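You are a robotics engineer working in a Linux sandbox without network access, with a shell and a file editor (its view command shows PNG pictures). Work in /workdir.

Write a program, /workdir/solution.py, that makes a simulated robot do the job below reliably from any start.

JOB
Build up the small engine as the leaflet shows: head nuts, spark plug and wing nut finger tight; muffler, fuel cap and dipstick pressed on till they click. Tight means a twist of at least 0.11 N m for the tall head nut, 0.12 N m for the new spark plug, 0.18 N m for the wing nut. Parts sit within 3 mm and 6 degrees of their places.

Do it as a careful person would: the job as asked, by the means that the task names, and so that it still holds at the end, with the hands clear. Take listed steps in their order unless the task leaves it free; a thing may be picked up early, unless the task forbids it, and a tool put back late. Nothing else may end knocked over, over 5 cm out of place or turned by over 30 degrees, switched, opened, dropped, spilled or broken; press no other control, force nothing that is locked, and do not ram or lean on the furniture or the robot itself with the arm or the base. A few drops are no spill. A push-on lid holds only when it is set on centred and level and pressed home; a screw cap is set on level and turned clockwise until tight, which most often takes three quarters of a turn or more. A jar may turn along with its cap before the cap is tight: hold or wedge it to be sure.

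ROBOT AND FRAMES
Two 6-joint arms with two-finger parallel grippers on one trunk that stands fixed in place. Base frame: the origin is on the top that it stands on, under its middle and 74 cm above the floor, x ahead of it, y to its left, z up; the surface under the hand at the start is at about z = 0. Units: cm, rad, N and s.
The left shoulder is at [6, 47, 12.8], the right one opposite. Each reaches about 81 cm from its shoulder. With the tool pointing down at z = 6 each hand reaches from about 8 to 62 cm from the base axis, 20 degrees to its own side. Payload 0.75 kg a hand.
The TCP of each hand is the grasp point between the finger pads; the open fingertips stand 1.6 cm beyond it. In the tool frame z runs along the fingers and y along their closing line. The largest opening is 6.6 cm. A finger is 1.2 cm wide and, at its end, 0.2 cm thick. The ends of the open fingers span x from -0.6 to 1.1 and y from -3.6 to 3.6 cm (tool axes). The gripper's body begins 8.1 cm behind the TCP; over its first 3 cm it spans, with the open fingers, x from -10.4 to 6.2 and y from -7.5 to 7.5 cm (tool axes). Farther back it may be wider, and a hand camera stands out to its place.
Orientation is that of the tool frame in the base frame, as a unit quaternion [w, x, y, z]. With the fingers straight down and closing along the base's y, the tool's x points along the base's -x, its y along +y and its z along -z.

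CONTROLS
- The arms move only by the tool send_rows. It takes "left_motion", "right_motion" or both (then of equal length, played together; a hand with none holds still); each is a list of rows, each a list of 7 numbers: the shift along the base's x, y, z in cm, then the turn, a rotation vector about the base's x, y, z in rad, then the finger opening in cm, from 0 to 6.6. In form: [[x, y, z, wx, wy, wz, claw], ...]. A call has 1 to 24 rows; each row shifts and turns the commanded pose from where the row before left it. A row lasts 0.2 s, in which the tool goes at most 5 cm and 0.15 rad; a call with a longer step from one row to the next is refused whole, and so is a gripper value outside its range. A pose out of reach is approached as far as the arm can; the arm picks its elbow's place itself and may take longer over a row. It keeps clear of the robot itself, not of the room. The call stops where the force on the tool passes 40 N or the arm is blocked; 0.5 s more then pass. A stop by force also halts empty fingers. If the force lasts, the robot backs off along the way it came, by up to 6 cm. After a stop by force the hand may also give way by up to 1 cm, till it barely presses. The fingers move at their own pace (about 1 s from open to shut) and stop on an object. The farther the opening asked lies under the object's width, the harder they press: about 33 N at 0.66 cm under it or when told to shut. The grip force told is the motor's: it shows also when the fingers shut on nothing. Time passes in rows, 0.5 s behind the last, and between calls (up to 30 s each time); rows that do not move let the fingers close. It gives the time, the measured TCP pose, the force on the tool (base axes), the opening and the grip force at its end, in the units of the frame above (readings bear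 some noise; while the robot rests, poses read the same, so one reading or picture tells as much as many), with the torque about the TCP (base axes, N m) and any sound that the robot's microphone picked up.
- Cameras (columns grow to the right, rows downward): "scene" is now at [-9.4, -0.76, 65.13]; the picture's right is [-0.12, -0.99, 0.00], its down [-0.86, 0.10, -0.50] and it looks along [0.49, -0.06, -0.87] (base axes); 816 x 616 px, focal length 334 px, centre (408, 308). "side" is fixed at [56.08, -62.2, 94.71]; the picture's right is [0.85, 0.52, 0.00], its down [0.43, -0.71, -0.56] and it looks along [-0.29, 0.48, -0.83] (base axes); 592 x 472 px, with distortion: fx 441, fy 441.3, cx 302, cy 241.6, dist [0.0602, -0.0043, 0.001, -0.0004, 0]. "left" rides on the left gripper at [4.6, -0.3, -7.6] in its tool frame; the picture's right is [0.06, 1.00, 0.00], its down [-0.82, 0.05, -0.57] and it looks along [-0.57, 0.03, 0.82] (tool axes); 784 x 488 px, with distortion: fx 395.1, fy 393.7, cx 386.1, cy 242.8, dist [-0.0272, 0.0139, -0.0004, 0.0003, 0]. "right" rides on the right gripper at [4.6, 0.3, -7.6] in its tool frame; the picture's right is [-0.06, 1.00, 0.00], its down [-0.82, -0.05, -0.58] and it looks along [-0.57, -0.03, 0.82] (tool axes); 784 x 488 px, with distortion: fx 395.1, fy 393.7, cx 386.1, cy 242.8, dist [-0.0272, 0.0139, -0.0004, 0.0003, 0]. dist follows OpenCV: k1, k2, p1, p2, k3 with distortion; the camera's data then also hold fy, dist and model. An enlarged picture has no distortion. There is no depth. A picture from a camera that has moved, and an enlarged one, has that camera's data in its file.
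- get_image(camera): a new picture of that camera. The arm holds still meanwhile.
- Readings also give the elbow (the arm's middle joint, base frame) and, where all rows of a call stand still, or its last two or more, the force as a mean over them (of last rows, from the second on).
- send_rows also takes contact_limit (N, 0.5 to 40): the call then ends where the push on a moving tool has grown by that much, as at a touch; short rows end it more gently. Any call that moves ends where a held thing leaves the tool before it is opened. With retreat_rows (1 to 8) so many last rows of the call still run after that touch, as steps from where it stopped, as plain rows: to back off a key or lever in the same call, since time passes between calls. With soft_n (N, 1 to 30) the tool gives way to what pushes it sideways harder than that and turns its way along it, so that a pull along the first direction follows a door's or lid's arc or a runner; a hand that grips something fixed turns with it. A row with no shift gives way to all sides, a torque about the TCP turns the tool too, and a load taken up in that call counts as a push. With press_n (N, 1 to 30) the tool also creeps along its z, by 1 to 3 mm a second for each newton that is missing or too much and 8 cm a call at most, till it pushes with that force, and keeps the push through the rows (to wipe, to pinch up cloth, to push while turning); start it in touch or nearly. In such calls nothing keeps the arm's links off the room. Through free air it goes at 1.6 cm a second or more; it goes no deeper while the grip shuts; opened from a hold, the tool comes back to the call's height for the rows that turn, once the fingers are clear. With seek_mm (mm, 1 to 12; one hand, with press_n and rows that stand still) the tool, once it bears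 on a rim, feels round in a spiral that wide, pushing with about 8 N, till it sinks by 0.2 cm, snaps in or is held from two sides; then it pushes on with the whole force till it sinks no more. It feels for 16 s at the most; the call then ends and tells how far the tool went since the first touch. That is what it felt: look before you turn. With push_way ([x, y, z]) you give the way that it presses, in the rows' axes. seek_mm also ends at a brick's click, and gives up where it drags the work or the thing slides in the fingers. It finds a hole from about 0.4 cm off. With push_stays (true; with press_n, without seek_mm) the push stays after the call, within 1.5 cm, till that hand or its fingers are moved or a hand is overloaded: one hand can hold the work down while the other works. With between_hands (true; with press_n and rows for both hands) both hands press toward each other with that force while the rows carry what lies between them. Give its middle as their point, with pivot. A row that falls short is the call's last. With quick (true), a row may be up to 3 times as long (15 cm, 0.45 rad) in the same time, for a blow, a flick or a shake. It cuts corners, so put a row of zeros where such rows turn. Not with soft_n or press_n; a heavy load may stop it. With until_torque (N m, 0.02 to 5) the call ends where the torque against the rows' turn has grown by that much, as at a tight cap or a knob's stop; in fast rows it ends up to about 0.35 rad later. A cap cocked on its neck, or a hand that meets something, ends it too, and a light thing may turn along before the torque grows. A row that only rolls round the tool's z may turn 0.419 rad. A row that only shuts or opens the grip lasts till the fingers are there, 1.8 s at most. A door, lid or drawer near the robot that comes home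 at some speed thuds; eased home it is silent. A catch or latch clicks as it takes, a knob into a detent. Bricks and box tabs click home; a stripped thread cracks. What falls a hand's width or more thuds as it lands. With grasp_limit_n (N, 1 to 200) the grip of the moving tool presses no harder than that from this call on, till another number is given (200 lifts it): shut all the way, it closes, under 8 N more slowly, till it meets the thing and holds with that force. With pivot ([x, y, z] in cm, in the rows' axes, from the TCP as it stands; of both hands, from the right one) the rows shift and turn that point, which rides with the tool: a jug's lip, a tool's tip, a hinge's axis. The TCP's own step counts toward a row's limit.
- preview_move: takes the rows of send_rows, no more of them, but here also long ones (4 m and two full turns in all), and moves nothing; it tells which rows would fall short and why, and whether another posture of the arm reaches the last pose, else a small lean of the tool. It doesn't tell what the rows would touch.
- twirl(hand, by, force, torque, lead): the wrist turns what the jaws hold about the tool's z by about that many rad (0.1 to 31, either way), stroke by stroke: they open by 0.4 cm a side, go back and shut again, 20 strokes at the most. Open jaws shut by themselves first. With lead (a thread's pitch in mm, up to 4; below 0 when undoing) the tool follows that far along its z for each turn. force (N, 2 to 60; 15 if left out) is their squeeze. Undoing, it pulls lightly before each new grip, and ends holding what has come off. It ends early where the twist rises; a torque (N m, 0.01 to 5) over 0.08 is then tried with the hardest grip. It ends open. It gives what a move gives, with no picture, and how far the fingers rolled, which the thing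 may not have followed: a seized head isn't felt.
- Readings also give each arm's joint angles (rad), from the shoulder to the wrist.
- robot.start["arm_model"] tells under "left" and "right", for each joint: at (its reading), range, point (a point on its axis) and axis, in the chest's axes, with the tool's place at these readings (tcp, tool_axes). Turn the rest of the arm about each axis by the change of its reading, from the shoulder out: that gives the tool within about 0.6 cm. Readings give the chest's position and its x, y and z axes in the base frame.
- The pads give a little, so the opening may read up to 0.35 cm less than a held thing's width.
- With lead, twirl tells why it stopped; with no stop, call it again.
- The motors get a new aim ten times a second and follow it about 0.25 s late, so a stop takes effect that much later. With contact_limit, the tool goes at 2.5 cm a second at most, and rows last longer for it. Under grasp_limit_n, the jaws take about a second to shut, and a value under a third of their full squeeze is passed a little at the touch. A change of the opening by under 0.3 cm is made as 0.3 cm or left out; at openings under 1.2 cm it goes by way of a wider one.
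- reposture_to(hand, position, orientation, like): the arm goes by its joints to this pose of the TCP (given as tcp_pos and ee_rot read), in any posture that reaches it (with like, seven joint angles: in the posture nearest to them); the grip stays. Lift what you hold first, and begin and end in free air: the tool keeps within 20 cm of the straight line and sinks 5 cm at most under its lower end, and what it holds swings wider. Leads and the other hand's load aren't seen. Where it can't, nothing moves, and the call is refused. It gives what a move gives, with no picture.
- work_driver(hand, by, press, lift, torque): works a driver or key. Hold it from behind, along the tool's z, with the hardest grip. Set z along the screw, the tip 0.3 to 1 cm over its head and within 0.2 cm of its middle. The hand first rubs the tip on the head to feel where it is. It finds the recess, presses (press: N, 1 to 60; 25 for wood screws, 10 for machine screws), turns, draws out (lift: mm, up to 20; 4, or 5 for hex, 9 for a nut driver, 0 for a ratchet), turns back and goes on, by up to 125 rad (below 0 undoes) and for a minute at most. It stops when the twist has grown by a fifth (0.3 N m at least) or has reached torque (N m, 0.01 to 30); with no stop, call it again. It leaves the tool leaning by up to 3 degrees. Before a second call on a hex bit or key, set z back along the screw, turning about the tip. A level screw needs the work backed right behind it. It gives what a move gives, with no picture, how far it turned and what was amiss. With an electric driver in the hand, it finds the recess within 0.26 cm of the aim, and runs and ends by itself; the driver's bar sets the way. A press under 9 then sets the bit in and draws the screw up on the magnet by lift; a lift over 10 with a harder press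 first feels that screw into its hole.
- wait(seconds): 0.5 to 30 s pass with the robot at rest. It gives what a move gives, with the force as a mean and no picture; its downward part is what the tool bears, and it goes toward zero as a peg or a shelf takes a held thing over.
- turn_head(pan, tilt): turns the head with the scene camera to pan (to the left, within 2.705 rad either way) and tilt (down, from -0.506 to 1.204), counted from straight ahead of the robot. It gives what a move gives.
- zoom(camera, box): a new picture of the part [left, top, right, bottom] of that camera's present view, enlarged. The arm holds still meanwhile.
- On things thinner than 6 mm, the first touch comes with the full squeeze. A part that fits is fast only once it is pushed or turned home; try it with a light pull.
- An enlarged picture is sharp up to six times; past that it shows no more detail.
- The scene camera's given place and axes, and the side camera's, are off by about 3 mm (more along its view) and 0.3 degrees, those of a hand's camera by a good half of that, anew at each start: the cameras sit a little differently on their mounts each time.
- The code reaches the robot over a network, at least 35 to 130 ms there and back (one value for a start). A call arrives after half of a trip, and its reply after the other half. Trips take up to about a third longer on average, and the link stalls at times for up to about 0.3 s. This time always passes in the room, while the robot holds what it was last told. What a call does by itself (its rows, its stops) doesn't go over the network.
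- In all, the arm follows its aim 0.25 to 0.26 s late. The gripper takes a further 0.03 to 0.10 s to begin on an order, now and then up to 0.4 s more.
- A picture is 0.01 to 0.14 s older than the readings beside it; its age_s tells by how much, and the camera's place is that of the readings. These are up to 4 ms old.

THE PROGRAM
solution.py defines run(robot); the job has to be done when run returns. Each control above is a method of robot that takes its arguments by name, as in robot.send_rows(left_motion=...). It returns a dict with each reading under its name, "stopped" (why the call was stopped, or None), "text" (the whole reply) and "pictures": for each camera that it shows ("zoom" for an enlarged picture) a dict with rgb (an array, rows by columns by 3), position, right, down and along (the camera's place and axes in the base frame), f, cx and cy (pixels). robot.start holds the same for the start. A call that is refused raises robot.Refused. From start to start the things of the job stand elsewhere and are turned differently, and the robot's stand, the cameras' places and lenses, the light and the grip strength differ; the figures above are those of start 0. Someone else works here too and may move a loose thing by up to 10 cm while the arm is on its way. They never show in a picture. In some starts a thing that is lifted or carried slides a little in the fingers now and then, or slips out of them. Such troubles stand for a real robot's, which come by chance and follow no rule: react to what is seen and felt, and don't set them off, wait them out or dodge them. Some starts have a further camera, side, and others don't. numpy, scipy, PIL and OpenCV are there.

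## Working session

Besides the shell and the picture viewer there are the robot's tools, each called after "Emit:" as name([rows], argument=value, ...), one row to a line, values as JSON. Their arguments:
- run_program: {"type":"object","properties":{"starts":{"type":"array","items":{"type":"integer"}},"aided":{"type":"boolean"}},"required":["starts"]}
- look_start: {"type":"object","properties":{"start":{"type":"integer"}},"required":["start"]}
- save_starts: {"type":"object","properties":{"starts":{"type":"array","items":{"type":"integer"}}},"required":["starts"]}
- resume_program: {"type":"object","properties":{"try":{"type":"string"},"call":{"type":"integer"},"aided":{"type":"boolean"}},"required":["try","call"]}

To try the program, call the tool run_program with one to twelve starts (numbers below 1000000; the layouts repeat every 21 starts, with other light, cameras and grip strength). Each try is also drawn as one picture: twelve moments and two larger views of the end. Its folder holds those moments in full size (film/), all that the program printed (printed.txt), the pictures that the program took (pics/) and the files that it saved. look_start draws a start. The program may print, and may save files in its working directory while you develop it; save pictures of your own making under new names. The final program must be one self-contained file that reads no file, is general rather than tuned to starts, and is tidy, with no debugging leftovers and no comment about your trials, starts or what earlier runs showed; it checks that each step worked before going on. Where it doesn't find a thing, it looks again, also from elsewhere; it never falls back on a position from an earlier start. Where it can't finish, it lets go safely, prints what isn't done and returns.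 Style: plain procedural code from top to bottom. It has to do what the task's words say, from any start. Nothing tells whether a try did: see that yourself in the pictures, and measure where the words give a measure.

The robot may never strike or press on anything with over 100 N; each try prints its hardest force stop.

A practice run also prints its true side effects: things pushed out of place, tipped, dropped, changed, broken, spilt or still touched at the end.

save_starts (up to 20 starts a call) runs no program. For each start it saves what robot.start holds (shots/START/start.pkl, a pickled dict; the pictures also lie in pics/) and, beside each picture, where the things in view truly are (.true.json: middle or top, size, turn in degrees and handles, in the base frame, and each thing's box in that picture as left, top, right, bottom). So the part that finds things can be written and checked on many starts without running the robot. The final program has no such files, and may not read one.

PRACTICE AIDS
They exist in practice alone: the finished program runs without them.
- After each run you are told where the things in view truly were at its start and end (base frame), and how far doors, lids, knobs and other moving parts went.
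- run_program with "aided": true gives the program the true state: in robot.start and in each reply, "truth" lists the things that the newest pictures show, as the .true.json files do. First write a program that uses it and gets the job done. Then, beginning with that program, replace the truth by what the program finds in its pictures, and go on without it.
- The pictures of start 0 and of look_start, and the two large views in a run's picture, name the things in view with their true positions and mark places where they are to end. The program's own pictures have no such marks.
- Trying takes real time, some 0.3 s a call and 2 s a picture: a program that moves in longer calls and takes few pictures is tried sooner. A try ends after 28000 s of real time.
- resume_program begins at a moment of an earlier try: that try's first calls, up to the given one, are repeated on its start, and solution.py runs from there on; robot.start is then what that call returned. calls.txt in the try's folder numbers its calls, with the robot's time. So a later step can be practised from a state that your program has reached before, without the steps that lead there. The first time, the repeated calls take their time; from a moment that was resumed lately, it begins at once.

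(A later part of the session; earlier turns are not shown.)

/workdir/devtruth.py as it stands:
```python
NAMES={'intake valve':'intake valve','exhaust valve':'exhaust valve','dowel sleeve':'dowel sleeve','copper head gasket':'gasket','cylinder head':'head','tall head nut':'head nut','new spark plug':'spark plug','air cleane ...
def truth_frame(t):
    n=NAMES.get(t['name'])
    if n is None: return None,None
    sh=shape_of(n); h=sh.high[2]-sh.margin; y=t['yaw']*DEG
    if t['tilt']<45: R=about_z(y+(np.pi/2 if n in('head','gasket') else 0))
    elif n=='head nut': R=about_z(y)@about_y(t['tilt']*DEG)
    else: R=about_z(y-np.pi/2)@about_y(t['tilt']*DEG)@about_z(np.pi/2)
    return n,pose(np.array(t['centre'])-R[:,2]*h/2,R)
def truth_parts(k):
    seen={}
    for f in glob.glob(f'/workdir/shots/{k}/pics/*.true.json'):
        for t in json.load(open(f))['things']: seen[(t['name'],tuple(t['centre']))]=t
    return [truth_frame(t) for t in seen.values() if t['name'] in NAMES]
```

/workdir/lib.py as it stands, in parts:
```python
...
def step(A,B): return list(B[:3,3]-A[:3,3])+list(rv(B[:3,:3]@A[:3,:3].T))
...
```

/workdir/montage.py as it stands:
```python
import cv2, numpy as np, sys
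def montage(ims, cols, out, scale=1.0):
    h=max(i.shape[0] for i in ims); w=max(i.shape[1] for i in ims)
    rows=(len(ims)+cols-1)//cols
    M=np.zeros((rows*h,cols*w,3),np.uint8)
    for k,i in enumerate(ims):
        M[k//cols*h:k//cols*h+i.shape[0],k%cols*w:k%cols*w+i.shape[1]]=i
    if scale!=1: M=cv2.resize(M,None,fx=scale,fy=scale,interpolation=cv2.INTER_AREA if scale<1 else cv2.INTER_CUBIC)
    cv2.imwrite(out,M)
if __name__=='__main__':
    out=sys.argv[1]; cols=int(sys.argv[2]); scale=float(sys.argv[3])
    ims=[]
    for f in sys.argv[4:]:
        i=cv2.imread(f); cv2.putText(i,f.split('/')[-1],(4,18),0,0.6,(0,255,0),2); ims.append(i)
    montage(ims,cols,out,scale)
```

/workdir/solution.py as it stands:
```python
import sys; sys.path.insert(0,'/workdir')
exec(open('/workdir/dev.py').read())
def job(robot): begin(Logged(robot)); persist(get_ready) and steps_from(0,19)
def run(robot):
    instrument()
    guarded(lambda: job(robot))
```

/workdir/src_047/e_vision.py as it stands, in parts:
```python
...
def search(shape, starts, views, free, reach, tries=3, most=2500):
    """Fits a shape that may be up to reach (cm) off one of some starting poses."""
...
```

```bash
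cd /workdir && cat src/i_grasps.py src/m_job.py
```

```text
# ---------------------------------------------------------------- choosing grasps

SPINS = pose(rotation=spins(2, np.arange(24) * 15 * DEG))
LEANS = np.arange(-180, 180, 7.5) * DEG
TOO_TIGHT = 1.5


def gripping(hold, lean=0.0, flip=0):
    """The tool's pose in the part's frame for a grip, leaning from the part's axis."""
    square = turn(np.cross((0, 1, 0), hold.closing) * 90 * DEG)
    return backed(pose(hold.at, square @ about_z(np.pi * flip) @ about_y(np.pi - lean)), hold.depth)


@lru_cache(None)
def grasps_of(name):
    """The ways to hold a part, each with the tool's pose in the part's frame."""
    grasps, edges = [], shape_of(name).creases[:, :3]
    edges = edges[distance_to(shape_of(name), edges) < shape_of(name).step]
    for hold in KINDS[name].grips:
        hulls = [hull_planes(piece, 0) for piece in hand_pieces(hold.width)]
        endwise = hold.closing is UP
        leans = LEANS[::12] if endwise and KINDS[name].folds != 2 else LEANS
        for lean, flip in product(leans, range(1 + (endwise or hold.at[:2].any()))):
            tool = gripping(hold, lean, flip)
            points = place(inverse(tool), edges)
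            if all((points @ planes[:, :3].T + planes[:, 3]).max(1).min() > -0.13 for planes in hulls):
                grasps.append(SimpleNamespace(**vars(hold), tool=tool))
    return grasps


def alike(name, frame, any_spin=False):
    """The poses of a part that come to the same thing."""
    folds = KINDS[name].folds
    return frame @ SPINS[::24 if folds == 1 else 12 if folds == 2 and not any_spin else 1]


def posture_cost(joints):
    """Grows where the arm is stretched, folded, twisted or near a limit."""
    q = np.moveaxis(joints, -1, 0)
    cost = 8 * (0.8 - q[2]).clip(0) ** 2 + 4 * (q[2] - 2.6).clip(0) ** 2 + 3 * (0.7 - q[4]).clip(0) ** 2 + \
        0.12 * q[3] ** 2 + 0.03 * q[5] ** 2 + 10 * (np.abs(q[5]) - 2.7).clip(0) ** 2
    return np.where(in_range(joints), cost, np.inf)


def visit_costs(hand, tools):
    """The cost of the postures for each series of poses (series, poses, 4, 4), and those postures."""
    joints = backward(hand, tools)
    smooth = np.abs(np.diff(joints, axis=1)).max((1, 2), initial=0) < 1.0
    from_base = norm(place(tools, [(0, 3.2, -4), (0, -3.2, -4)]) - SHOULDER[hand] * [1, 1, 0], axis=-1).min(-1)
    return np.where(smooth, (posture_cost(joints) + 0.8 * (16.5 - from_base).clip(0)).max(1), np.inf), joints


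def room_cost(hand, costs, joints, openings, obstacles):
    """What the tight places add to some costs; from TOO_TIGHT on, the hand would touch something."""
    added, possible = np.full(len(costs), np.inf), np.isfinite(costs)
    if possible.any():
        rooms = [arm_room(hand, joints[possible].reshape(-1, 6), opening, obstacles) for opening in openings]
        room = np.reshape(rooms, (len(openings), possible.sum(), -1)).min((0, 2))
        added[possible] = 0.3 / (room.clip(0) + 0.15) - 10 * room.clip(max=0)
    return added


def with_room(hand, options, openings, obstacles):
    added = room_cost(hand, options.costs, options.joints, openings, obstacles)
    return np.where(added < TOO_TIGHT, options.costs + added, np.inf)


def open_width(grasp):
    return min(grasp.width + (0.4 if grasp.sink else 0.9), 6.6)


def goals_on_engine(name, seat):
    """The poses at which a part may be let go over its seat, with their costs and the height of the way down."""
    kind = KINDS[name]
    frames = [alike(name, shifted(world.engine @ seat, UP * height), True) for height in kind.let_go]
    heights = np.repeat(kind.let_go, len(frames[0]))
    return SimpleNamespace(frames=np.vstack(frames), costs=np.abs(heights - heights[0]), rises=kind.entry + 1.5 - heights, heights=heights,
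                           dearest=DEAR)


def lift_of(part):
    """How far a part has to go straight up to come free."""
    foot = part.frame[:3, 3]
    if part.seated:
        return 1.5 + max(part.seat[2, 3] + KINDS[part.name].entry - foot[2], 0)
    if 'rack' in world.furniture and distance_to(bulk_of('rack'), place(inverse(world.furniture['rack']), foot + UP * 0.5)) < 0:
        return 1.2 + RACK_TOP - foot[2]
    return 1.1 if part.frame[2, 3] < STAND_TOP - 0.4 or tilt(part.frame) > 0.5 else 1.5


def pick_frames(part):
    """The frames of a part that a grasp may be applied to; of a roundish one that lies, the first is rolled level."""
    x, y, z = part.frame[2, :3]
    level = wrapped(np.arctan2(-x, y), np.pi) * (abs(z) < 0.8 and KINDS[part.name].folds != 2)
    return alike(part.name, part.frame @ pose(rotation=about_z(level)))


def pick_options(part, hand, hold, tools):
    """Rates some poses of the tool for a pick; each is first raised as far as the table asks."""
    index = np.nonzero((tools[:, 2, 2] < -0.4) & (np.abs(tools[:, 2, 1]) < 0.45))[0]
    rises = (-over_table(tools[index], open_width(hold))).clip(0)
    tools = shifted(tools[index], rises[:, None] * UP)
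    costs, joints = visit_costs(hand, np.stack([backed(tools, 5.5), backed(tools, 2), tools, shifted(tools, UP * lift_of(part))], 1))
    costs += hold.cost + 1.5 * (tools[:, 2, 2] + 1) + 6 * tools[:, 2, 1] ** 2
    costs += np.where(hold.depth - rises * tools[:, 2, 2] < TIP - 0.08, 1.5 * rises, np.inf)
    for tried in world.tried:
        unlike = norm(tools[:, :3, 2] - tried[:3, 2], axis=1) + norm(np.cross(tools[:, :3, 1], tried[:3, 1]), axis=1)
        costs += 0.8 * (unlike < 0.3) * (norm(tools[:, :3, 3] - tried[:3, 3], axis=1) < 3)
    return SimpleNamespace(tools=tools, costs=costs, joints=joints, index=index)


def put_options(goals, hand, grip, opening):
    tools = goals.frames @ grip
    index = np.nonzero((tools[:, 2, 2] < 0.15) & (np.abs(tools[:, 2, 1]) < 0.5))[0]
    tools, rises = tools[index], goals.rises[index, None] * UP
    costs, joints = visit_costs(hand, np.stack([shifted(tools, rises), shifted(tools, rises / 2), tools, backed(tools, 2.5)], 1))
    costs += goals.costs[index] + 1.5 * (tools[:, 2, 2] + 1) + np.where(over_table(tools, opening) > -0.3, 0, np.inf)
    return SimpleNamespace(tools=tools, costs=costs, joints=joints, index=index)


def odd_grasps(part):
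    """Grasps a little askew that get at a part in a tight place, found by trial and error."""
    random, obstacles, frames, grasps = np.random.default_rng(len(world.tried)), things([part]), pick_frames(part), []
    for hand, hold in product(HANDS, KINDS[part.name].grips):
        square = np.array([grasp.tool for grasp in grasps_of(part.name) if grasp.at is hold.at])
        spin, choice = np.mgrid[:len(frames), :len(square)].reshape(2, -1)
        askew, best = np.zeros((len(spin), 3)), []
        for scatter in (0.8, 0.5, 0.3, 0.15):
            askew = (askew + random.normal(0, scatter, askew.shape)).clip(-1, 1)
            bent = pose(UP * hold.depth, Rotation.from_rotvec(askew * [0.2, 0.1, 0.4]).as_matrix())
            tools = square[choice] @ backed(bent, hold.depth)
            picks = pick_options(part, hand, hold, frames[spin] @ tools)
            costs = picks.costs + room_cost(hand, picks.costs, picks.joints, [open_width(hold)], obstacles)
            order = np.argsort(costs + 0.4 * askew[picks.index, 2] ** 2)[:min(12, np.isfinite(costs).sum())]
            best = picks.index[order].repeat(10)
            if not len(best):
                break
            spin, choice, askew = spin[best], choice[best], askew[best]
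        grasps += [SimpleNamespace(**{**vars(hold), 'cost': hold.cost + 0.8 * bend ** 2}, tool=tools[k])
                   for k, bend in zip(best[:30:10], askew[:30:10, 2])]
    return grasps


def plan_move(part, goals, more_grasps=()):
    """The best grasp to take a part from where it is to one of some goals."""
    obstacles, frames, options = things([part]), pick_frames(part), []
    for hand, grasp in product(HANDS, [*grasps_of(part.name), *more_grasps]):
        picks = pick_options(part, hand, grasp, frames @ grasp.tool)
        if np.isfinite(picks.costs).any() and grasp.cost < goals.dearest:
            puts = put_options(goals, hand, grasp.tool, open_width(grasp))
            options.append((picks.costs.min() + puts.costs.min(initial=np.inf), hand, grasp, picks, puts))
    best = SimpleNamespace(cost=np.inf)
    for bound, hand, grasp, picks, puts in sorted(options, key=lambda option: option[0]):
        if bound + 0.3 >= best.cost:
            break
        pick_costs = with_room(hand, picks, [open_width(grasp)], obstacles)
        if pick_costs.min() + puts.costs.min() < best.cost:
            put_costs = with_room(hand, puts, [grasp.width, min(grasp.width + KINDS[part.name].spread, 6.6)], obstacles)
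            while pick_costs.min() + put_costs.min() < best.cost and not clears_base(hand, picks.joints[pick_costs.argmin()], open_width(grasp)):
                pick_costs[pick_costs.argmin()] = np.inf
            if pick_costs.min() + put_costs.min() < best.cost:
                best = SimpleNamespace(cost=pick_costs.min() + put_costs.min(), hand=hand, grasp=grasp,
                                       pick=picks.tools[pick_costs.argmin()], put=puts.tools[put_costs.argmin()],
                                       goal=puts.index[put_costs.argmin()])
    return best


def resting_pose(name, spot, yaw, lean, spin):
    """A part on the table with its middle over a spot, its top leaning by so many degrees towards yaw."""
    shape, rotation = shape_of(name), about_z(yaw) @ about_y(lean * DEG) @ about_z((90 + spin) * DEG)
    low = (shape.creases[:, :3] @ rotation[2]).min()
    return pose((*(spot - (rotation @ shape.middle)[:2]), -low), rotation)


def free_spots(part):
    """For each arm a roomy spot in easy reach, and one between the arms."""
    spots = np.mgrid[10:46:1.5, -48:48.1:1.5].reshape(2, -1).T
    around = np.vstack([polygon(radius, 12) for radius in (0.1, 2.5, 5)])
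    balls = np.dstack([spots[:, None] + around, np.ones((len(spots), len(around)))])
    obstacles = things([part])
    room = np.minimum(room_around(balls, 0.0, obstacles), room_around(balls + UP * 8, 0.0, obstacles))
    reach = np.array([norm(spots - SHOULDER[hand][:2], axis=1) for hand in HANDS])
    merits = [room.clip(max=3) - 0.01 * (reach[k] - 38) ** 2 - 0.03 * norm(spots - part.frame[:2, 3], axis=1) for k in (0, 1)]
    return [spots[merit.argmax()] for merit in merits + [room.clip(max=3) - 0.01 * (reach.max(0) - 38) ** 2]]


def turning_poses(name, spot):
    """Goals for a flat part that lies upside down, with their costs: tipped so that it falls on its foot, or else just moved."""
    tipped = [(shifted(resting_pose(name, spot, yaw * DEG, 52, spin), UP * height), 0.3 * height)
              for yaw, spin, height in product(range(0, 360, 30), (-90, 90), (0.5, 2.0, 3.5))]
    return tipped + [(frame, 6) for frame in alike(name, shifted(resting_pose(name, spot, 0, *UPSIDE_DOWN), UP * 0.1))]


def goals_on_table(part, goals):
    """Poses on the table from which the part could well be taken to its goals."""
    frames, costs, kind = [], [], KINDS[part.name]
    for spot, (lean, spin) in product(free_spots(part), kind.rests):
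        yaw = heading(SHOULDER[HANDS[int(spot[1] < 0)]][:2] - spot)
        for swing in [0] if lean == 0 and kind.folds != 1 else [0, -50, 50] if lean else range(0, 360, 60):
            frame = resting_pose(part.name, spot, yaw + swing * DEG, lean, spin)
            if room_around(outer_points(part.name, frame[None]), 0.0, things([part]))[0] > 1:
                stand_in = SimpleNamespace(**{**vars(part), 'frame': frame})
                real, part.frame = part.frame, None
                cost = plan_move(stand_in, goals).cost
                part.frame = real
                options = [(option, 0) for option in alike(part.name, shifted(frame, UP * 0.1), lean == 0)]
                if kind.rests == [UPRIGHT] and tilt(real) > 2:
                    options = turning_poses(part.name, spot)
                frames += [option for option, _ in options]
                costs += [cost + extra for _, extra in options]
    return SimpleNamespace(frames=np.reshape(frames, (-1, 4, 4)), costs=np.array(costs), rises=np.full(len(costs), 3.0),
                           dearest=np.inf)


# ---------------------------------------------------------------- the job

def look_at_seat(part):
    """Brings a hand's camera to a part's seat; gives the hand."""
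    point, options = middle_of(part.name, world.engine @ part.seat), []
    for hand, distance, swing, lean in product(HANDS, (8, 11, 14), (-0.5, 0, 0.5), (0.15, 0.4)):
        joints = backward(hand, viewing_pose(hand, point, distance, swing, lean, 0))
        tight = arm_room(hand, joints[None], 6.6, things())[0] < 1.5
        options.append((posture_cost(joints) + 0.01 * norm(point - SHOULDER[hand]) + 0.1 * distance + 100 * tight, hand, joints))
    _, hand, joints = min(options, key=lambda option: option[0])
    park(other(hand), watching=True)
    travel(hand, joints, 6.6)
    return hand


def height_on_seat(part, hand):
    """How high a part, or a plate's highest corner, stands over its place, as the hand sees it from where it is or from a better place."""
    height = sight_seated(part, hand)
    if height is None:
        height = sight_seated(part, look_at_seat(part))
    if height is None:
        lose(part, 'is not on its place')
    return height + 5 * tilt(part.frame) * (KINDS[part.name].folds == 1)


def find_on_seat(name, seat):
    """Looks whether a part has fallen into its place; the bare seat's edges make for a poorer fit, or for one too low."""
    part = new_part(name, world.engine @ seat)
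    part.seat, part.seated = seat, True
    height = sight_seated(part, look_at_seat(part), 0.45)
    if height is not None and height > -0.12:
        world.parts.append(part)


def parts_for(name, seat):
    return [part for part in world.parts if part.name == name and (part.seat is seat or not part.seated)]


def part_for(name, seat):
    """The part that is on this seat already, else the handiest loose one."""
    views = [] if parts_for(name, seat) else survey()
    if not parts_for(name, seat):
        find_on_seat(name, seat)
    if not parts_for(name, seat):
        find_fallen(name, views)
    parts = parts_for(name, seat)
    if not parts:
        world.ruled_out = []
        raise Trouble(f'the {name} is not to be found')
    for part in parts:
        part.seat = seat
    return min(parts, key=lambda part: -1 if part.seated or len(parts) == 1 else plan_move(part, goals_on_engine(name, seat)).cost)


def fit_on(name, seat):
    """Sets a part on its seat, fastens it and checks that it is down."""
    kind, part = KINDS[name], part_for(name, seat)
    height = height_on_seat(part, look_at_seat(part) if part.seated else bring(part))
    if height > kind.stop + 0.25 and not kind.top:
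        height = height_on_seat(part, bring(part))
    if kind.thread:
        height = height_on_seat(part, screw_down(part))
    if kind.top and (not world.clicked if kind.stop else height > 0.2):
        height = height_on_seat(part, press_home(part))
    if kind.top and kind.stop and not world.clicked:
        raise Trouble(f'the {name} has not clicked')
    if height > 0.25 + 0.3 * world.clicked:
        raise Trouble(f'the {name} stands too high')
    world.tried, world.clicked = [], False


def set_aside(part):
    """Sets a held part on a free spot of the table, else back where it was."""
    table = goals_on_table(part, goals_on_engine(part.name, part.seat))
    table.costs = table.costs.clip(max=10)
    put, goal = best_put(part, table)
    put_down(part, *((world.tried[-1], part.frame) if put is None else (put, table.frames[goal])))


def clear_hands():
    """Empties the hands safely and takes them out of the way."""
    for hand in HANDS:
        part = held_by(hand)
        if part and width_now(hand) > 0.2:
            set_aside(part)
        elif part:
            world.parts = [kept for kept in world.parts if kept is not part]
        if world.arms[hand].opening < width_now(hand) - 0.2:
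            set_fingers(hand, width_now(hand) + 0.8)
        park(hand)


def persist(action, *arguments):
    """Does a step, starting over with clear hands after any trouble; tells whether it got done."""
    for attempt in range(8):
        try:
            if attempt:
                clear_hands()
            action(*arguments)
            return True
        except (Trouble, world.robot.Refused) as trouble:
            print(f'trouble: {trouble}')
    return False


def get_ready():
    find_engine()
    find_leaflet()
    for hand in HANDS:
        calibrate_arm(hand)
    survey()


def run(robot):
    begin(robot)
    steps = [(name, seat) for name, kind in KINDS.items() for seat in kind.seats]
    if persist(get_ready):
        while steps and persist(fit_on, *steps[0]):
            steps.pop(0)
    persist(clear_hands)
    print('not done: ' + ', '.join(name for name, _ in steps) if steps else 'the engine is built')
```

```bash
cd /workdir && cat src/h_motion.py src/d_robot_shape.py
```

```text
# ---------------------------------------------------------------- keeping clear

JOINT_LOW = np.array([-2.9, -1.6, 0.42, -2.6, 0.22, -2.9])
JOINT_HIGH = np.array([2.9, 1.19, 3.02, 2.6, 2.14, 2.9])
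END_STOPS = np.array([[-3.04, -1.8, 0.05, -3.04, 0.05, -3.04], [3.04, 1.215, 3.1, 3.04, 2.19, 3.04]])
REST_POSTURE = np.array([0, -0.75, 1.95, 0, 1.85, 0])
FAR = 5.0


def in_range(joints):
    return ((joints > JOINT_LOW) & (joints < JOINT_HIGH)).all(-1)


def room_around(centres, radii, obstacles):
    """The least distance of each set of balls (sets, balls, 3) from the robot's posts and the obstacles."""
    x, y, z = np.moveaxis(centres, -1, 0)
    room, low, high = np.full(z.shape, FAR), centres.min((0, 1)), centres.max((0, 1))
    for (px, py), half, top in POSTS:
        if (low[:2] - half - FAR < (px, py)).all() and (high[:2] + half + FAR > (px, py)).all():
            dx, dy = np.abs(x - px), np.abs(y - py)
            room = np.minimum(room, np.maximum(np.max([dx, dy, (dx + dy) / np.sqrt(2)], 0) - half, z - top))
    for name, frame in obstacles:
        bulk = bulk_of(name)
        corners = box_corners(bulk, frame)
        first, last = corners.min(0), corners.max(0)
        if (first < high).all() and (last > low).all():
            near = (z < last[2]) & (x > first[0]) & (x < last[0]) & (y > first[1]) & (y < last[1])
            distance = distance_to(bulk, place(inverse(frame), centres[near]))
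            room[near] = np.minimum(room[near], np.where(distance < bulk.margin - 1e-3, distance, FAR))
    return (room - radii).min(1)


def arm_room(hand, joints, opening, obstacles):
    """How far the hand and the forearm stay from the obstacles in each of some postures, and from the post as the robot reckons."""
    elbow, wrist, tool = arm_links(hand, joints)
    balls, read = hand_balls(opening), shifted(forward(hand, joints - joint_errors(hand)), -stand_error(hand))
    forearm = wrist[:, None] + (elbow - wrist)[:, None] * np.linspace(0, 0.6, 6)[:, None]
    rooms = [room_around(place(tool, balls[:, :3]), balls[:, 3], obstacles), room_around(forearm, 3.5, obstacles) * 2]
    return np.min(rooms + [norm(place(read, balls[balls[:, 3] == 1, :3])[..., :2], axis=-1).min(1) - 3.6], 0)


def over_table(tools, opening):
    """The height of the hand's lowest point."""
    balls = hand_balls(opening)
    return (tools[..., 2, :3] @ balls[:, :3].T - balls[:, 3]).min(-1) + tools[..., 2, 3] + 0.05


def outer_points(name, frames):
    points = bulk_of(name).creases[:, :3]
    return place(frames, points[::1 + len(points) // 150])


def held_by(hand):
    return next((part for part in world.parts if part.hand == hand), None)


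def path_room(hand, path):
    """How far the arm and its load stay from everything else in each of some postures; height over the table counts less."""
    part, tools = held_by(hand), forward(hand, path)
    opening, obstacles = world.arms[hand].opening if part is None else width_now(hand), things([part])
    room, height = arm_room(hand, path, opening, obstacles), over_table(tools, opening)
    if part is not None:
        points = outer_points(part.name, tools @ part.in_hand)
        room, height = np.minimum(room, room_around(points, 0.0, obstacles)), np.minimum(height, points[..., 2].min(1))
    return np.min([room, height + 0.1, 0.3 * height + 0.6], 0)


# ---------------------------------------------------------------- moving

def dead_band(hand, joints):
    """The middle and half width of the band by which each joint trails its aim, from weight and friction."""
    elbow, wrist, tool = arm_links(hand, joints)
    outward = np.array([np.cos(joints[0]), np.sin(joints[0]), 0])
    elbow, wrist, tip = (np.array([elbow, wrist, tool[:3, 3]]) - SHOULDER[hand]) @ outward
    shoulder_load, elbow_load = 0.081 * elbow + 0.084 * wrist + 0.03 * tip, 0.084 * wrist + 0.03 * tip - 0.114 * elbow
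    return (1e-3 * np.array([0, -2.7 * shoulder_load, -3.2 * elbow_load, 0, -0.5, 0]),
            1e-3 * np.array([4.5, max(2.0 * abs(shoulder_load), 4), 2.1 * abs(elbow_load), 3.3, 1.5, 3.5]))


def aim_for(hand, joints, ways=0):
    """The aim that brings the arm to some true angles. One beyond an end stop would make the robot swing to another posture."""
    middle, half = dead_band(hand, joints)
    return np.clip(joints - joint_errors(hand) + middle + ways * half + world.arms[hand].bias, *END_STOPS)


def set_aim(hand, aim):
    """Sends the arm to an aim close by. Going by the joints leaves no doubt about where the aim is; rows serve otherwise."""
    arm, target = world.arms[hand], shifted(forward(hand, aim), -stand_error(hand))
    try:
        reply = ask('reposture_to', hand=hand, position=target[:3, 3].tolist(), like=world.reading[hand + '_joint angles'],
                    orientation=np.roll(Rotation.from_matrix(target[:3, :3]).as_quat(), 1).tolist())
    except world.robot.Refused:
        reply = ask('send_rows', **{hand + '_motion': [row for row, _ in rows_through(hand, [aim], arm.opening)]})
    arm.aim = aim
    return not reply['stopped']


def retake(hand):
    """Sets the aim, which is unknown after a stop, to where the arm stands."""
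    arm = world.arms[hand]
    arm.aim, arm.bias = joints_now(hand) - joint_errors(hand), np.zeros(6)
    set_aim(hand, aim_for(hand, joints_now(hand)))


def rows_through(hand, aims, opening):
    """Rows that lead the aim through these joint angles, each with the aim at its end."""
    rows, last = [], world.arms[hand].aim
    for aim in aims:
        step = difference(forward(hand, last), forward(hand, aim))
        count = int(max(norm(step[:3]) / 4.7, norm(step[3:]) / 0.143)) + 1
        ends = np.linspace(last, aim, count + 1)
        tools = forward(hand, ends)
        rows += [([*difference(a, b).tolist(), float(opening)], end) for a, b, end in zip(tools, tools[1:], ends[1:])]
        last = aim
    return rows


def aims_along(hand, path):
    """The aims for a path of true joint angles, leading every joint by its friction."""
    anchor, ways, aims = joints_now(hand), np.zeros(6), []
    for joints in path:
        moving = np.abs(joints - anchor) > 7e-4
        ways, anchor = np.where(moving, np.sign(joints - anchor), ways), np.where(moving, joints, anchor)
        aims.append(aim_for(hand, joints, ways))
    return aims


def note_lag(hand, joints):
    """Learns by how much the arm fell short of a posture in free air."""
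    arm, lag = world.arms[hand], np.clip(joints - joints_now(hand), -0.02, 0.02)
    arm.bias = np.clip(arm.bias + lag * np.clip(np.abs(lag) * 100, 0.3, 0.9), -0.03, 0.03)


def send(hand, rows, **limits):
    """Plays rows, each given with the aim at its end; tells if it got through."""
    for first in range(0, len(rows), 24):
        batch = rows[first:first + 24]
        reply = ask('send_rows', **{hand + '_motion': [row for row, _ in batch]}, **limits)
        world.arms[hand].aim = batch[-1][1]
        if reply['stopped'] or any('out of reach' in key for key in reply):
            retake(hand)
            return False
    return True


def play(hand, path, free=True):
    """Moves through true joint angles, a row each; tells if it got through."""
    done = send(hand, rows_through(hand, aims_along(hand, path), world.arms[hand].opening))
    if done and free:
        note_lag(hand, path[-1])
    return done


def sunk(hand, depth):
    return backward(hand, shifted(tool_now(hand), -UP * depth))


def set_fingers(hand, opening, **limits):
    """Sets the fingers. The aim first gives up its lead, or the arm would creep on meanwhile."""
    arm, rest = world.arms[hand], aim_for(hand, sunk(hand, 0.08))
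    rows = rows_through(hand, [rest], arm.opening)
    arm.opening = float(np.clip(opening, 0, 6.6))
    send(hand, rows + [([0.0] * 6 + [arm.opening], rest)] * 2, **limits)


def line(start, end, count):
    step = difference(start, end)
    return np.array([pose(start[:3, 3] + share * step[:3], turn(share * step[3:]) @ start[:3, :3])
                     for share in np.arange(1, count + 1) / count])


def glide(hand, target, pace=1.0, free=True):
    """Moves the tool along a straight line, by so many cm a row."""
    start = tool_now(hand)
    step = difference(start, target)
    path = backward(hand, line(start, target, int(max(norm(step[:3]), 15 * norm(step[3:])) / pace) + 1))
    if np.abs(np.diff(np.vstack([joints_now(hand), path]), axis=0)).max() > 0.6:
        raise Trouble('the wrist is at its limit')
    return play(hand, path, free)


def settle(hand, target, tolerance=0.05, point=(0, 0, 0)):
    """Corrects the pose till a point of the tool is within tolerance of its place, or just clear of what lies under it."""
    arm, bias = world.arms[hand], world.arms[hand].bias
    if np.abs(backward(hand, target) - joints_now(hand)).max() > 0.1 and not glide(hand, target):
        raise Trouble('the arm was held up')
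    for _ in range(7):
        now = tool_now(hand)
        miss = place(now, point) - place(target, point)
        if miss[2] > 0 and world.reading[hand + '_ft_force'][2] > 13:
            target, arm.bias = shifted(target, UP * (miss[2] + 0.03)), bias
        elif norm(miss) < tolerance and norm(difference(now, target)[3:]) < 0.012:
            break
        joints = backward(hand, target)
        if not set_aim(hand, aims_along(hand, [joints])[0]):
            retake(hand)
            raise Trouble('the arm was held up')
        note_lag(hand, joints)


def raised(hand, joints, height):
    """The posture with the hand that much higher. As far as the reach asks, the wrist is drawn in and the hand leans out."""
    _, wrist, tool = arm_links(hand, joints)
    offset = wrist + UP * height - SHOULDER[hand]
    widest = np.sqrt(max(max(57.0, norm(wrist - SHOULDER[hand])) ** 2 - offset[2] ** 2, 1))
    outward, excess = unit(offset * [1, 1, 0]), max(norm(offset[:2]) - widest, 0)
    leaning = turned(tool, np.cross(outward, UP) * min(excess / HAND, 0.15) * (tool[2, 2] < -0.9), wrist)
    return np.clip(backward(hand, shifted(leaning, UP * height - outward * excess)), JOINT_LOW, JOINT_HIGH)


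def rows_along(hand, corners):
    """Postures, a row each, along a path with corners; slow near its ends and corners."""
    path = []
    for start, end in zip(corners, corners[1:]):
        tools = forward(hand, np.linspace(start, end, 7))
        steps = np.array([difference(a, b) for a, b in zip(tools, tools[1:])])
        count = int(6 * max(norm(steps[:, :3], axis=1).max() / 3.6, norm(steps[:, 3:], axis=1).max() / 0.115)) + 2
        speeds = np.r_[0.5, np.ones(count - 2), 0.4]
        path += list(start + (np.cumsum(speeds) / speeds.sum())[:, None] * (end - start)) * bool(np.abs(end - start).max() > 1e-6)
    return np.array(path or corners[-1:])


def stops_near(hand, joints):
    """Postures by which the hand may leave a tight place."""
    tool = forward(hand, joints)
    inward = unit(SHOULDER[hand] - tool[:3, 3]) * [5, 5, 0]
    tools = [backed(tool, 4), shifted(tool, inward + UP * 5), *(shifted(tool, (*aside, 1)) for aside in polygon(3, 6))]
    close = backward(hand, np.array(tools)).clip(JOINT_LOW, JOINT_HIGH)
    lifted = [raised(hand, base, height) for base in (joints, *close[:2]) for height in (4, 9, 16, 26)]
    return [*close, *lifted] + [base + swing * np.eye(6)[0] for base in lifted[1::8] for swing in (-0.25, 0.25)]


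def free_way(hand, start, goal):
    """The corners of the shortest way that keeps well clear of everything, else of one that is no tighter than its ends."""
    stops = np.array([start, goal, REST_POSTURE, *stops_near(hand, start), *stops_near(hand, goal)])
    places, end_rooms = forward(hand, stops)[:, :3, 3], path_room(hand, stops[:2])
    lengths = 2 + np.maximum(norm(places - places[:, None], axis=-1) / 3.6, norm(stops - stops[:, None], axis=-1) / 0.115)
    free = {}
    while True:
        before, route = dijkstra(lengths, indices=1, return_predecessors=True)[1], [0]
        while route[-1] != 1:
            route.append(before[route[-1]])
        legs = {tuple(sorted(leg)) for leg in zip(route, route[1:])}
        if legs <= set(free):
            break
        for a, b in legs - set(free):
            path = np.linspace(stops[a], stops[b], int(2 * lengths[a, b]))
            room, from_ends = path_room(hand, path), norm(forward(hand, path)[:, None, :3, 3] - places[:2], axis=-1)
            wanted = np.minimum(end_rooms - 0.2 + 0.2 * from_ends, 1.8).min(1)
            tight = (room < np.minimum(wanted - 0.3, 0.5)).any()
            free[a, b] = (room > np.minimum(end_rooms - 0.6 + 0.2 * (from_ends - 6).clip(0), 0.1).min(1)).all()
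            lengths[a, b] = lengths[b, a] = lengths[a, b] + 20 * (wanted - room).clip(0).max() + 200 * tight + 2000 * (not free[a, b])
    if not all(free[leg] for leg in legs):
        raise Trouble('there is no free way')
    return stops[route]


def travel(hand, goal, opening=None):
    """Goes to a posture by a free way, and sets the fingers as soon as there is room for that."""
    arm, before = world.arms[hand], world.arms[hand].opening
    after = arm.opening = opening or before
    path = rows_along(hand, free_way(hand, joints_now(hand), goal))
    cramped = np.argmax(path_room(hand, path[:10]) > 0.4) if abs(after - before) > 0.3 else 0
    for leg, width in ((path[:cramped], before), (path[cramped:], after)):
        arm.opening = width
        if len(leg) and not play(hand, leg):
            raise Trouble('the arm was held up')


def park(hand, watching=False):
    """Takes an arm out of the way, with its camera on the engine if it is to watch."""
    posture = REST_POSTURE + watching * np.array([heading(world.engine[:3, 3] - SHOULDER[hand]), 0, 0, 0, -0.5, 0])
    if np.abs(joints_now(hand) - posture).max() > 0.1:
        travel(hand, posture, 6.6)


def clears_base(hand, path, opening):
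    """Whether the robot lets the hand come as near to the arm's own base as in these postures, with a little to spare."""
    tools = forward(hand, path)
    inward = (SHOULDER[hand] - tools[:, :3, 3]) * [1, 1, 0]
    if norm(inward, axis=1).min() > 30:
        return True
    closer = [aim_for(hand, joints) for joints in backward(hand, shifted(tools, 0.5 * unit(inward)))]
    tools = forward(hand, np.vstack([np.linspace(world.arms[hand].aim, raised(hand, closer[0], 20), 6), closer]))
    rows = [[*difference(a, b).tolist(), min(opening + 0.5, 6.6)] for a, b in zip(tools, tools[1:])]
    return 'fall short' not in ask('preview_move', **{hand + '_motion': rows})['text']
# ---------------------------------------------------------------- the hand's shape (tool frame)

TIP = 1.6
FINGER_SECTIONS = [  # z, x from, x to, inner y, outer y, when shut
    (1.65, -0.55, 1.0, 0.0, 0.2), (-0.2, -1.0, 1.1, 0.05, 0.95), (-3.7, -2.0, 1.95, 0.4, 2.35),
    (-4.6, -2.3, 2.75, 0.45, 2.5), (-5.8, -2.6, 2.75, 0.45, 2.55), (-8.2, -2.0, 2.0, 0.45, 2.55)]
HAND_BLOCKS = [  # rail, motor, camera, bracket
    list(product((-2.0, 2.0), (-7.5, 7.5), (-8.0, -11.2))),
    list(product((-3.6, 2.9), (-2.4, 2.4), (-9.2, -21.0))),
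    [(x, y, z) for x, z in ((5.0, -7.2), (6.2, -8.7), (4.8, -9.7), (2.0, -9.3), (2.0, -8.4)) for y in (-1.3, 1.3)],
    [(x, y, z) for x, z in ((-9.6, -9.9), (-10.6, -12.6), (-6.6, -14.2), (-3.4, -13.4), (-3.4, -11.4))
     for y in (-2.8, 2.8)]]


def hand_pieces(opening):
    """The corners of the convex pieces that the hand is made of."""
    rings = [[(x, y + opening / 2, z) for x in (x0, x1) for y in (y0, y1)] for z, x0, x1, y0, y1 in FINGER_SECTIONS]
    finger = [np.vstack(rings[:2]), np.vstack(rings[1:3]), np.vstack(rings[2:])]
    return [piece * [1, side, 1] for piece in finger for side in (-1, 1)] + [np.array(b) for b in HAND_BLOCKS]


def hull_planes(corners, margin):
    return np.unique(ConvexHull(corners).equations.round(6), axis=0) - [0, 0, 0, margin]


def skin(corners, pitch):
    """Points all over a convex piece."""
    points = [corners]
    for triangle in corners[ConvexHull(corners).simplices]:
        count = int(np.ceil(norm(triangle - np.roll(triangle, 1, 0), axis=1).max() / pitch))
        points.append([(i, j, count - i - j) for i in range(count + 1) for j in range(count + 1 - i)] @ triangle / count)
    points = np.vstack(points)
    return np.vstack([corners, points[np.unique(np.round(points / pitch), axis=0, return_index=True)[1]]])


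@lru_cache(None)
def shut_hand():
    """Balls (x, y, z, radius) that cover the shut hand, and the side to which each moves as it opens."""
    balls = []
    for piece, pitch, side in zip(hand_pieces(0), np.repeat([0.35, 0.6, 1.0, 2.2, 2.2], 2), [-1, 1] * 3 + [0] * 4):
        points = skin(piece, pitch)
        radii = np.interp(-points[:, 2], [0.5, 4], [0, 0.45]) if side else np.ones(len(points))
        balls.append(np.c_[points, radii, np.full(len(points), side)])
    return np.vstack(balls)


def hand_balls(opening):
    balls = shut_hand()
    return balls[:, :4] + np.outer(balls[:, 4], [0, opening / 2, 0, 0])


def link_corners(start, end, half):
    """A box round one of the arm's links."""
    return place(along(end - start, start), list(product((-half, half), (-half, half), (-half, norm(end - start) + half))))


POSTS = [((0, 0), 2.6, 70), ((0, 0), 5.5, 5)] + \
    [(SHOULDER[hand][:2], half, top) for hand in HANDS for half, top in ((10.15, 0.85), (6.6, 17))]  # octagons
POST_CORNERS = [np.array([(*corner, z) for corner in polygon(1.083 * half + 0.3, 8, at, np.pi / 8) for z in (0, top)])
                for at, half, top in POSTS]
```

```bash
cd /workdir && cat lg mk.sh odd; ./lg 048_start114 2>/dev/null | head -80; ls runs | tail -20
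```

```text
#!/bin/bash
# lg RUN [from] [to]: compact log
awk -F'[][|]' -v a=${2:-37} -v b=${3:-99999} '/^\[/{on=($2>=a&&$2<=b)} on' /workdir/runs/$1/log.txt | grep -v "${SKIP:-engine \|settle \|^    \|^  File}" | sed 's/  */ /g; s/\[ /[/g; s/ \]/]/g; s/array//g; s/score //; s/True //' | cut -c1-${W:-150}
#!/bin/bash
# mk.sh [until] | mk.sh RUN CALL from [until]
if [ $# -le 1 ]; then body="begin(Logged(robot)); persist(get_ready) and steps_from(0,${1:-19})"; else body="restore(robot,'/workdir/runs/$1/ck_$2.pkl'); steps_from($3,${4:-19})"; fi
cat > /workdir/solution.py <<F
import sys; sys.path.insert(0,'/workdir')
exec(open('/workdir/dev.py').read())
def job(robot): $body
def run(robot):
    instrument()
    guarded(lambda: job(robot))
F
#!/bin/bash
# odd RUN: anything unusual
for d in /workdir/runs/$1_start*; do echo "== ${d##*_} done $(grep -c 'checkpoint done' $d/log.txt) snaps $(grep -c 'heard=snap' $d/log.txt)"; grep "TROUBLE\|   ! \|Traceback" $d/log.txt | grep -v "preview_move\|heard=snap\|torque grew" | sed 's/; the commanded.*//; s/ (the readings.*//; s/send_rows stopped=stopped//' | cut -c1-170; done
[55|70s] found with scene missing []
[55|70s] survey: head[11 16] dipstick[45 -28] spark plug[44 -23] pan[30 -15] head nut[34 -23] gasket[53 19] muffler[31 32] strainer[31 24] element[6 -
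[55|70s] == checkpoint survey
[55|70s] STEP intake valve
[55|70s] plan intake valve at [19.7 -0.9 0.3] inf
[56|70s] plan intake valve at [19.7 -0.9 0.3] 3.95 left lean 109 [0. 0. 3.7] [-1.5 0.8 1.2 0.5 1.5 0.5] [-0.6 0.6 1.4 0.2 1.5 1.1]
[59|148s] part intake valve 0.78 n 108 off [-0.11 -0.26 0.02] [0.2 -0. -0.]
[63|150s] part intake valve 0.73 n 243 off [-0.09 -0.22 0.] [0.1 -0. -0.1]
[66|153s] part intake valve 0.69 n 341 off [-0.1 -0.19 0.03] [-0.4 0.1 -0.3]
[69|156s] fingers (0,) w=0.44 g=32.8 F=[0.2, -1.7, -0.5] M=[-0.05, -0.06, -0.01]
[71|158s] held intake valve 0.53 (0.20/0.53) n 111 off [0.07 0.09 0.04] [-9.5 -6.6 17.7] w=0.44
[71|158s] revise 0.27 0.37
[71|158s] REVISED [-0.59 0.71 1.33 0.31 1.65 0.7]
[76|172s] fingers (3.1399999999999997,) w=3.15 g=0.0 F=[-1.0, -0.4, -1.9] M=[-0.01, 0.23, 0.02]
[77|174s] plan intake valve at [43.9 26.7 0.3] 1.95 left lean 45 [0. 0. 3.7] [-0.1 0.3 2.1 -1. 0.7 1.9] [-0.8 0.6 1.1 -0.8 1.5 -1.5]
[79|179s] part intake valve 0.74 n 130 off [0.37 -0.4 -0.22] [-0.1 0.4 -3.2]
[85|183s] part intake valve 0.72 n 254 off [0.37 -0.37 -0.2] [-0.1 0.4 -3.2]
[88|186s] part intake valve 0.68 n 371 off [0.37 -0.38 -0.2] [-0.2 0.4 -3.1]
[90|188s] fingers (0,) w=0.44 g=33.4 F=[-3.2, -0.1, 1.5] M=[0.09, -0.05, 0.14]
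[92|190s] held intake valve 0.78 (0.78/0.77) n 59 off [-0.02 0.07 -0.06] [-0.1 0.6 -0.1] w=0.44
[92|190s] revise 0.12 0.02
[98|201s] held intake valve 0.66 (0.66/0.65) n 315 off [-0.02 -0.01 -0.03] [-0.2 -0.7 -0.2] w=0.44
[103|203s] held intake valve 0.66 (0.66/0.64) n 313 off [0.01 0. -0.03] [0. -0.2 0.] w=0.44
[111|211s] over seat [0.02 -0.03 5.69] w=0.44 g=33.0 F=[4.5, -4.2, 9.3] M=[0.29, 0.13, -0.03]
[114|213s] over seat [0.04 -0.02 5.27] w=0.44 g=33.4 F=[12.6, -15.0, 1.2] M=[0.22, -0.02, 0.03]
[115|215s] over seat [0.01 -0.04 4.26] w=0.44 g=33.2 F=[2.1, -2.9, 4.2] M=[0.25, 0.01, 0.02]
[115|215s] over seat [0.01 -0.04 4.26] w=0.44 g=33.2 F=[2.1, -2.9, 4.2] M=[0.25, 0.01, 0.02]
[116|216s] fingers (3.1399999999999997,) w=3.15 g=0.0 F=[-0.7, 2.2, -1.4] M=[0.01, 0.09, -0.07]
[120|218s] seated intake valve -0.04 0.68 n 192 at [-0.11 -0.05 -0.03] tilt 1.4
[120|218s] truth []
[120|218s] == checkpoint done intake valve
[120|218s] STEP exhaust valve
[120|218s] plan exhaust valve at [45.1 -41.5 0.2] 4.99 right lean 60 [0. 0. 4.8] [0.5 0.2 2.2 -0.7 0.7 -0.9] [1.3 0.3 1.6 -1.2 1. 1.7]
[120|218s] plan exhaust valve at [45.1 -41.5 0.2] 2.31 right lean 82 [0. 0. 3.7] [0.2 0.3 1.9 -0. 0.9 1.3] [0.1 0.3 2. 0. 0.9 -0.9]
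[123|245s] part exhaust valve 0.71 n 156 off [-0.01 -0.07 -0.2] [-0.6 -0.3 -0.2]
[132|252s] part exhaust valve 0.70 n 311 off [-0.02 -0.09 -0.19] [-0.8 -0.4 -0.2]
[134|254s] part exhaust valve 0.70 n 467 off [-0.02 -0.09 -0.2] [-1. -0.5 -0.2]
[136|256s] fingers (0,) w=0.44 g=32.8 F=[5.6, 2.0, -0.2] M=[-0.1, 0.13, -0.04]
[138|258s] held exhaust valve 0.66 (0.66/0.67) n 103 off [0. -0.02 -0.02] [-0. -0.2 -0.2] w=0.44
[138|258s] revise 0.07 0.01
[142|267s] fingers (2.74,) w=2.75 g=0.1 F=[-1.1, -0.4, -1.4] M=[0.05, -0.01, -0.01]
[143|269s] plan exhaust valve at [44.9 -39.1 0.3] 2.04 right lean 38 [0. 0. 3.7] [-0.3 0.3 2.3 1.3 0.8 0.8] [1.2 0.3 1.5 -0.5 0.9 0.9]
[146|278s] part exhaust valve 0.74 n 157 off [0.11 -0.16 -0.21] [-0.1 0. 0.]
[149|280s] part exhaust valve 0.75 n 280 off [0.09 -0.16 -0.22] [0.5 -0.3 -0.1]
[153|283s] part exhaust valve 0.74 n 407 off [0.09 -0.15 -0.24] [0.6 -0.4 -0.1]
[158|288s] fingers (0,) w=0.46 g=33.2 F=[-1.4, 0.0, 0.8] M=[-0.06, -0.02, -0.04]
[160|289s] held exhaust valve 0.74 (0.74/0.81) n 51 off [0.03 0.07 0.02] [-0.4 0.1 0.3] w=0.44
[160|289s] revise 0.25 0.01
[166|301s] held exhaust valve 0.70 (0.39/0.70) n 153 off [0.14 -0.09 -0.23] [1.4 1. -1.] w=0.44
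[172|304s] held exhaust valve 0.67 (0.67/0.67) n 152 off [0.01 -0.03 -0.01] [-0.2 -0. 0.1] w=0.44
[174|307s] over seat [-0. -0.02 5.28] w=0.44 g=32.9 F=[-0.1, 1.5, 4.0] M=[-0.19, 0.13, -0.03]
[174|307s] over seat [-0. -0.02 5.28] w=0.44 g=32.9 F=[-0.1, 1.5, 4.0] M=[-0.19, 0.13, -0.03]
[175|308s] over seat [0.03 -0.05 4.31] w=0.44 g=33.2 F=[1.0, -0.2, 3.6] M=[-0.14, 0.13, -0.05]
[175|308s] over seat [0.03 -0.05 4.31] w=0.44 g=33.2 F=[1.0, -0.2, 3.6] M=[-0.14, 0.13, -0.05]
[176|314s] fingers (2.74,) w=1.62 g=0.0 F=[1.2, -2.8, -0.6] M=[0.26, 0.06, 0.2]
[178|316s] ! send_rows stopped=stopped in row 5 (right hand): the force on the tool passed its limit at 40 N (the readings are from after the
[182|318s] seated exhaust valve 2.26 0.62 n 105 at [0.02 0. 2.25] tilt 1.1
[183|318s] ! send_rows stopped=stopped in row 3 (right hand): the force on the tool passed its limit at 46 N (the readings are from after the
[184|320s] TROUBLE the arm was held up ['<lambda>:48', 'press_home:379', 'hover_over:322', 'park:276', 'travel:269']
[186|329s] STEP exhaust valve
[191|337s] seated exhaust valve 0.05 0.64 n 140 at [-0.01 0.01 -0.] tilt 0.8
[191|337s] truth []
[191|337s] == checkpoint done exhaust valve
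[191|337s] STEP dowel sleeve
[192|337s] plan dowel sleeve at [26.1 43.3 0.] 1.20 left lean 0 [0. 0. 0.85] [-0.2 -0.2 2.6 -0. 0.8 0.1] [-1.1 0.4 1.2 0. 1.5 -0.]
[193|337s] plan dowel sleeve at [29.8 51.5 0.] 1.20 left lean 0 [0. 0. 0.85] [0.2 -0.1 2.5 -0. 0.8 -0.1] [-1.1 0.4 1.2 0. 1.5 -0.]
[194|337s] plan dowel sleeve at [26.1 43.3 0.] 1.20 left lean 0 [0. 0. 0.85] [-0.2 -0.2 2.6 -0. 0.8 0.1] [-1.1 0.4 1.2 0. 1.5 -0.]
[197|349s] part dowel sleeve 0.64 n 96 off [-0.23 -0.01 -0.15] [-0.1 0.4 -0.]
[203|353s] part dowel sleeve 0.65 n 203 off [-0.19 -0.02 -0.26] [0. 0.5 -0.]
[205|355s] part dowel sleeve 0.66 n 312 off [-0.22 -0.02 -0.13] [-0.6 0.3 -0.]
[208|358s] fingers (0,) w=1.07 g=33.1 F=[2.1, -0.1, -0.1] M=[0.07, 0.09, 0.08]
[210|359s] held dowel sleeve 0.58 (0.50/0.58) n 74 off [0.11 0.05 -0.4] [-0.1 -0.2 0.] w=1.07
[210|359s] revise 0.49 0.00
[215|366s] held dowel sleeve 0.62 (0.62/0.68) n 80 off [0.02 -0. 0.07] [0.9 -1. 0.] w=1.07
[221|369s] held dowel sleeve 0.57 (0.57/0.69) n 84 off [0.01 -0. 0.04] [-0.1 -0.2 -0.] w=1.07
[229|377s] over seat [-0.02 0.04 3.66] w=1.07 g=33.0 F=[4.2, -8.9, 5.4] M=[0.24, -0.01, 0.05]
[231|378s] over seat [-0.03 0.04 3.24] w=1.07 g=33.7 F=[7.1, -11.9, 4.9] M=[0.21, 0.01, -0.03]
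[232|382s] over seat [-0.05 0.03 0.56] w=1.07 g=33.0 F=[0.7, -1.1, 10.5] M=[0.2, 0.21, -0.12]
[232|382s] over seat [-0.05 0.03 0.56] w=1.07 g=33.0 F=[0.7, -1.1, 10.5] M=[0.2, 0.21, -0.12]
[233|383s] fingers (2.17,) w=2.18 g=0.0 F=[2.7, -5.8, 3.2] M=[0.12, -0.01, -0.06]
043_start7
044_start14
044_start17
044_start3
044_start9
045_start17
046_start14
047_start14
047_start17
048_start105
048_start106
048_start107
048_start108
048_start109
048_start110
048_start111
048_start112
048_start113
048_start114
048_start115
```

```bash
cd /workdir && cat dev.py | head -150; cat build.py
```

```text
import glob, pickle, json, time, sys
def load_src(g, upto='z'):
    for f in sorted(glob.glob('/workdir/src/*.py')):
        if f.split('/')[-1][0]<=upto: exec(compile(open(f).read(),f,'exec'),g)
load_src(globals())
np.set_printoptions(precision=2,suppress=True,linewidth=170)
from montage import montage
from cam import loadcam, loadrun
def draw(view,items,scale=1,crop=None,gain=1.0,label=None):
    """items: (shape,frame[,colour]); crop: (point, half size cm)"""
    im=cv2.convertScaleAbs(view.rgb[:,:,::-1],alpha=gain); o=np.zeros(2)
    if crop is not None:
        c=project(view,np.array(crop[0],float)); r=crop[1]*pixels_per_cm(view,np.array(crop[0],float)); scale=crop[2]/(2*r); o=c-r
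        im=cv2.warpAffine(im,np.c_[np.eye(2)*scale,-o*scale],(crop[2],crop[2]),flags=cv2.INTER_CUBIC)
    else: im=cv2.warpAffine(im,np.c_[np.eye(2)*scale,[0,0]],tuple((view.size*scale).astype(int)),flags=cv2.INTER_CUBIC)
    for it in items:
        e=visible_edges(it[0],it[1],view)
        for u in (project(view,place(it[1],e[:,:3]))-o)*scale: cv2.circle(im,(int(u[0]*16),int(u[1]*16)),14,it[2] if len(it)>2 else (0,255,0),-1,cv2.LINE_AA,4)
    if label: cv2.putText(im,label,(4,18),0,0.55,(255,255,0),2)
    return im
exec(open('/workdir/devtruth.py').read())
exec(open('/workdir/harness.py').read())
world.lifted=set()
"""Concatenates src into the self-contained program."""
import glob,re,sys
s=''.join(open(f).read().strip('\n')+'\n\n\n' for f in sorted(glob.glob('/workdir/src/*.py'))).rstrip()+'\n'
s=re.sub(r'\n{4,}','\n\n\n',s)
open(sys.argv[1] if len(sys.argv)>1 else '/workdir/solution.py','w').write(s)
```

```bash
cd /workdir && cat > t_valve.py <<'E'
import glob,re
rows=[]
for f in sorted(glob.glob('runs/0[34]*/log.txt')):
    L=open(f).read().split('\n'); step=None; plan=None; over=None
    for l in L:
        m=re.search(r'STEP (.*)',l)
        if m: step=m.group(1).strip()
        if not step or 'valve' not in step: continue
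        m=re.search(r'plan .* (left|right) lean +(\d+) \[([^\]]*)\]',l)
        if m: plan=(m.group(1),int(m.group(2)),float(m.group(3).split()[-1]))
        m=re.search(r'over seat +\[([^\]]*)\]',l)
        if m: over=float(m.group(1).split()[-1])
        m=re.search(r'fingers \(([\d.]+),\) w=([\d.]+)',l)
        if m and over and float(m.group(1))>1:
            rows.append((f.split('/')[1],step[:3],plan,over,round(float(m.group(1))-float(m.group(2)),2))); over=None
print(len(rows))
import collections
c=collections.Counter((r[2][1:],round(r[3]*2)/2,r[4]>0.3) for r in rows)
for k in sorted(c): print(k,c[k])
for r in rows:
    if r[4]>0.3: print(r)
E
python3 t_valve.py; grep -n "over seat" -B3 -A8 harness.py | head -60
```

```text
95
((38, 3.7), 4.5, False) 26
((38, 3.7), 4.5, True) 4
((38, 3.7), 5.0, False) 2
((45, 3.7), 4.0, False) 6
((45, 3.7), 4.5, False) 24
((45, 3.7), 4.5, True) 1
((45, 3.7), 5.0, False) 15
((52, 3.7), 4.0, False) 2
((52, 3.7), 4.5, False) 1
((52, 3.7), 5.0, False) 5
((52, 4.8), 4.5, False) 6
((60, 4.8), 5.0, False) 1
((95, 3.7), 4.5, False) 1
((95, 3.7), 5.0, False) 1
('034_start4', 'exh', ('right', 38, 3.7), 4.37, 1.19)
('037_start13', 'exh', ('right', 38, 3.7), 4.3, 1.14)
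('039_start18', 'exh', ('right', 38, 3.7), 4.37, 1.13)
('040_start1', 'int', ('right', 45, 3.7), 4.26, 0.96)
('048_start114', 'exh', ('right', 38, 3.7), 4.31, 1.12)
109-        say(f'  settle {world.robot.n-n} calls',place(now,point)-place(target,point),round(norm(difference(target,now)[3:])/DEG,2))
110-    @wrap('height_over')
111-    def _(f,part,seat):
112:        r=f(part,seat); say('  over seat',place(inverse(seat),(tool_now(part.hand)@part.in_hand)[:3,3]),state(part.hand)); return r
113-    @wrap('set_fingers')
114-    def _(f,hand,*a,**k): f(hand,*a,**k); say('  fingers',a,state(hand))
115-    @wrap('identify')
116-    def _(f,blob,view):
117-        n=len(things()); r=f(blob,view); c,rad=circle_round(blob)
118-        if view.camera!='scene' and (r or len(blob)>30):
119-            new=things()[-1] if r else None
120-            say('  blob',view.camera,c[:2].round(),len(blob),new and new[0]); snap('blob',view,[(shape_of(new[0]),new[1])] if r else [],c,rad+2,240)
```

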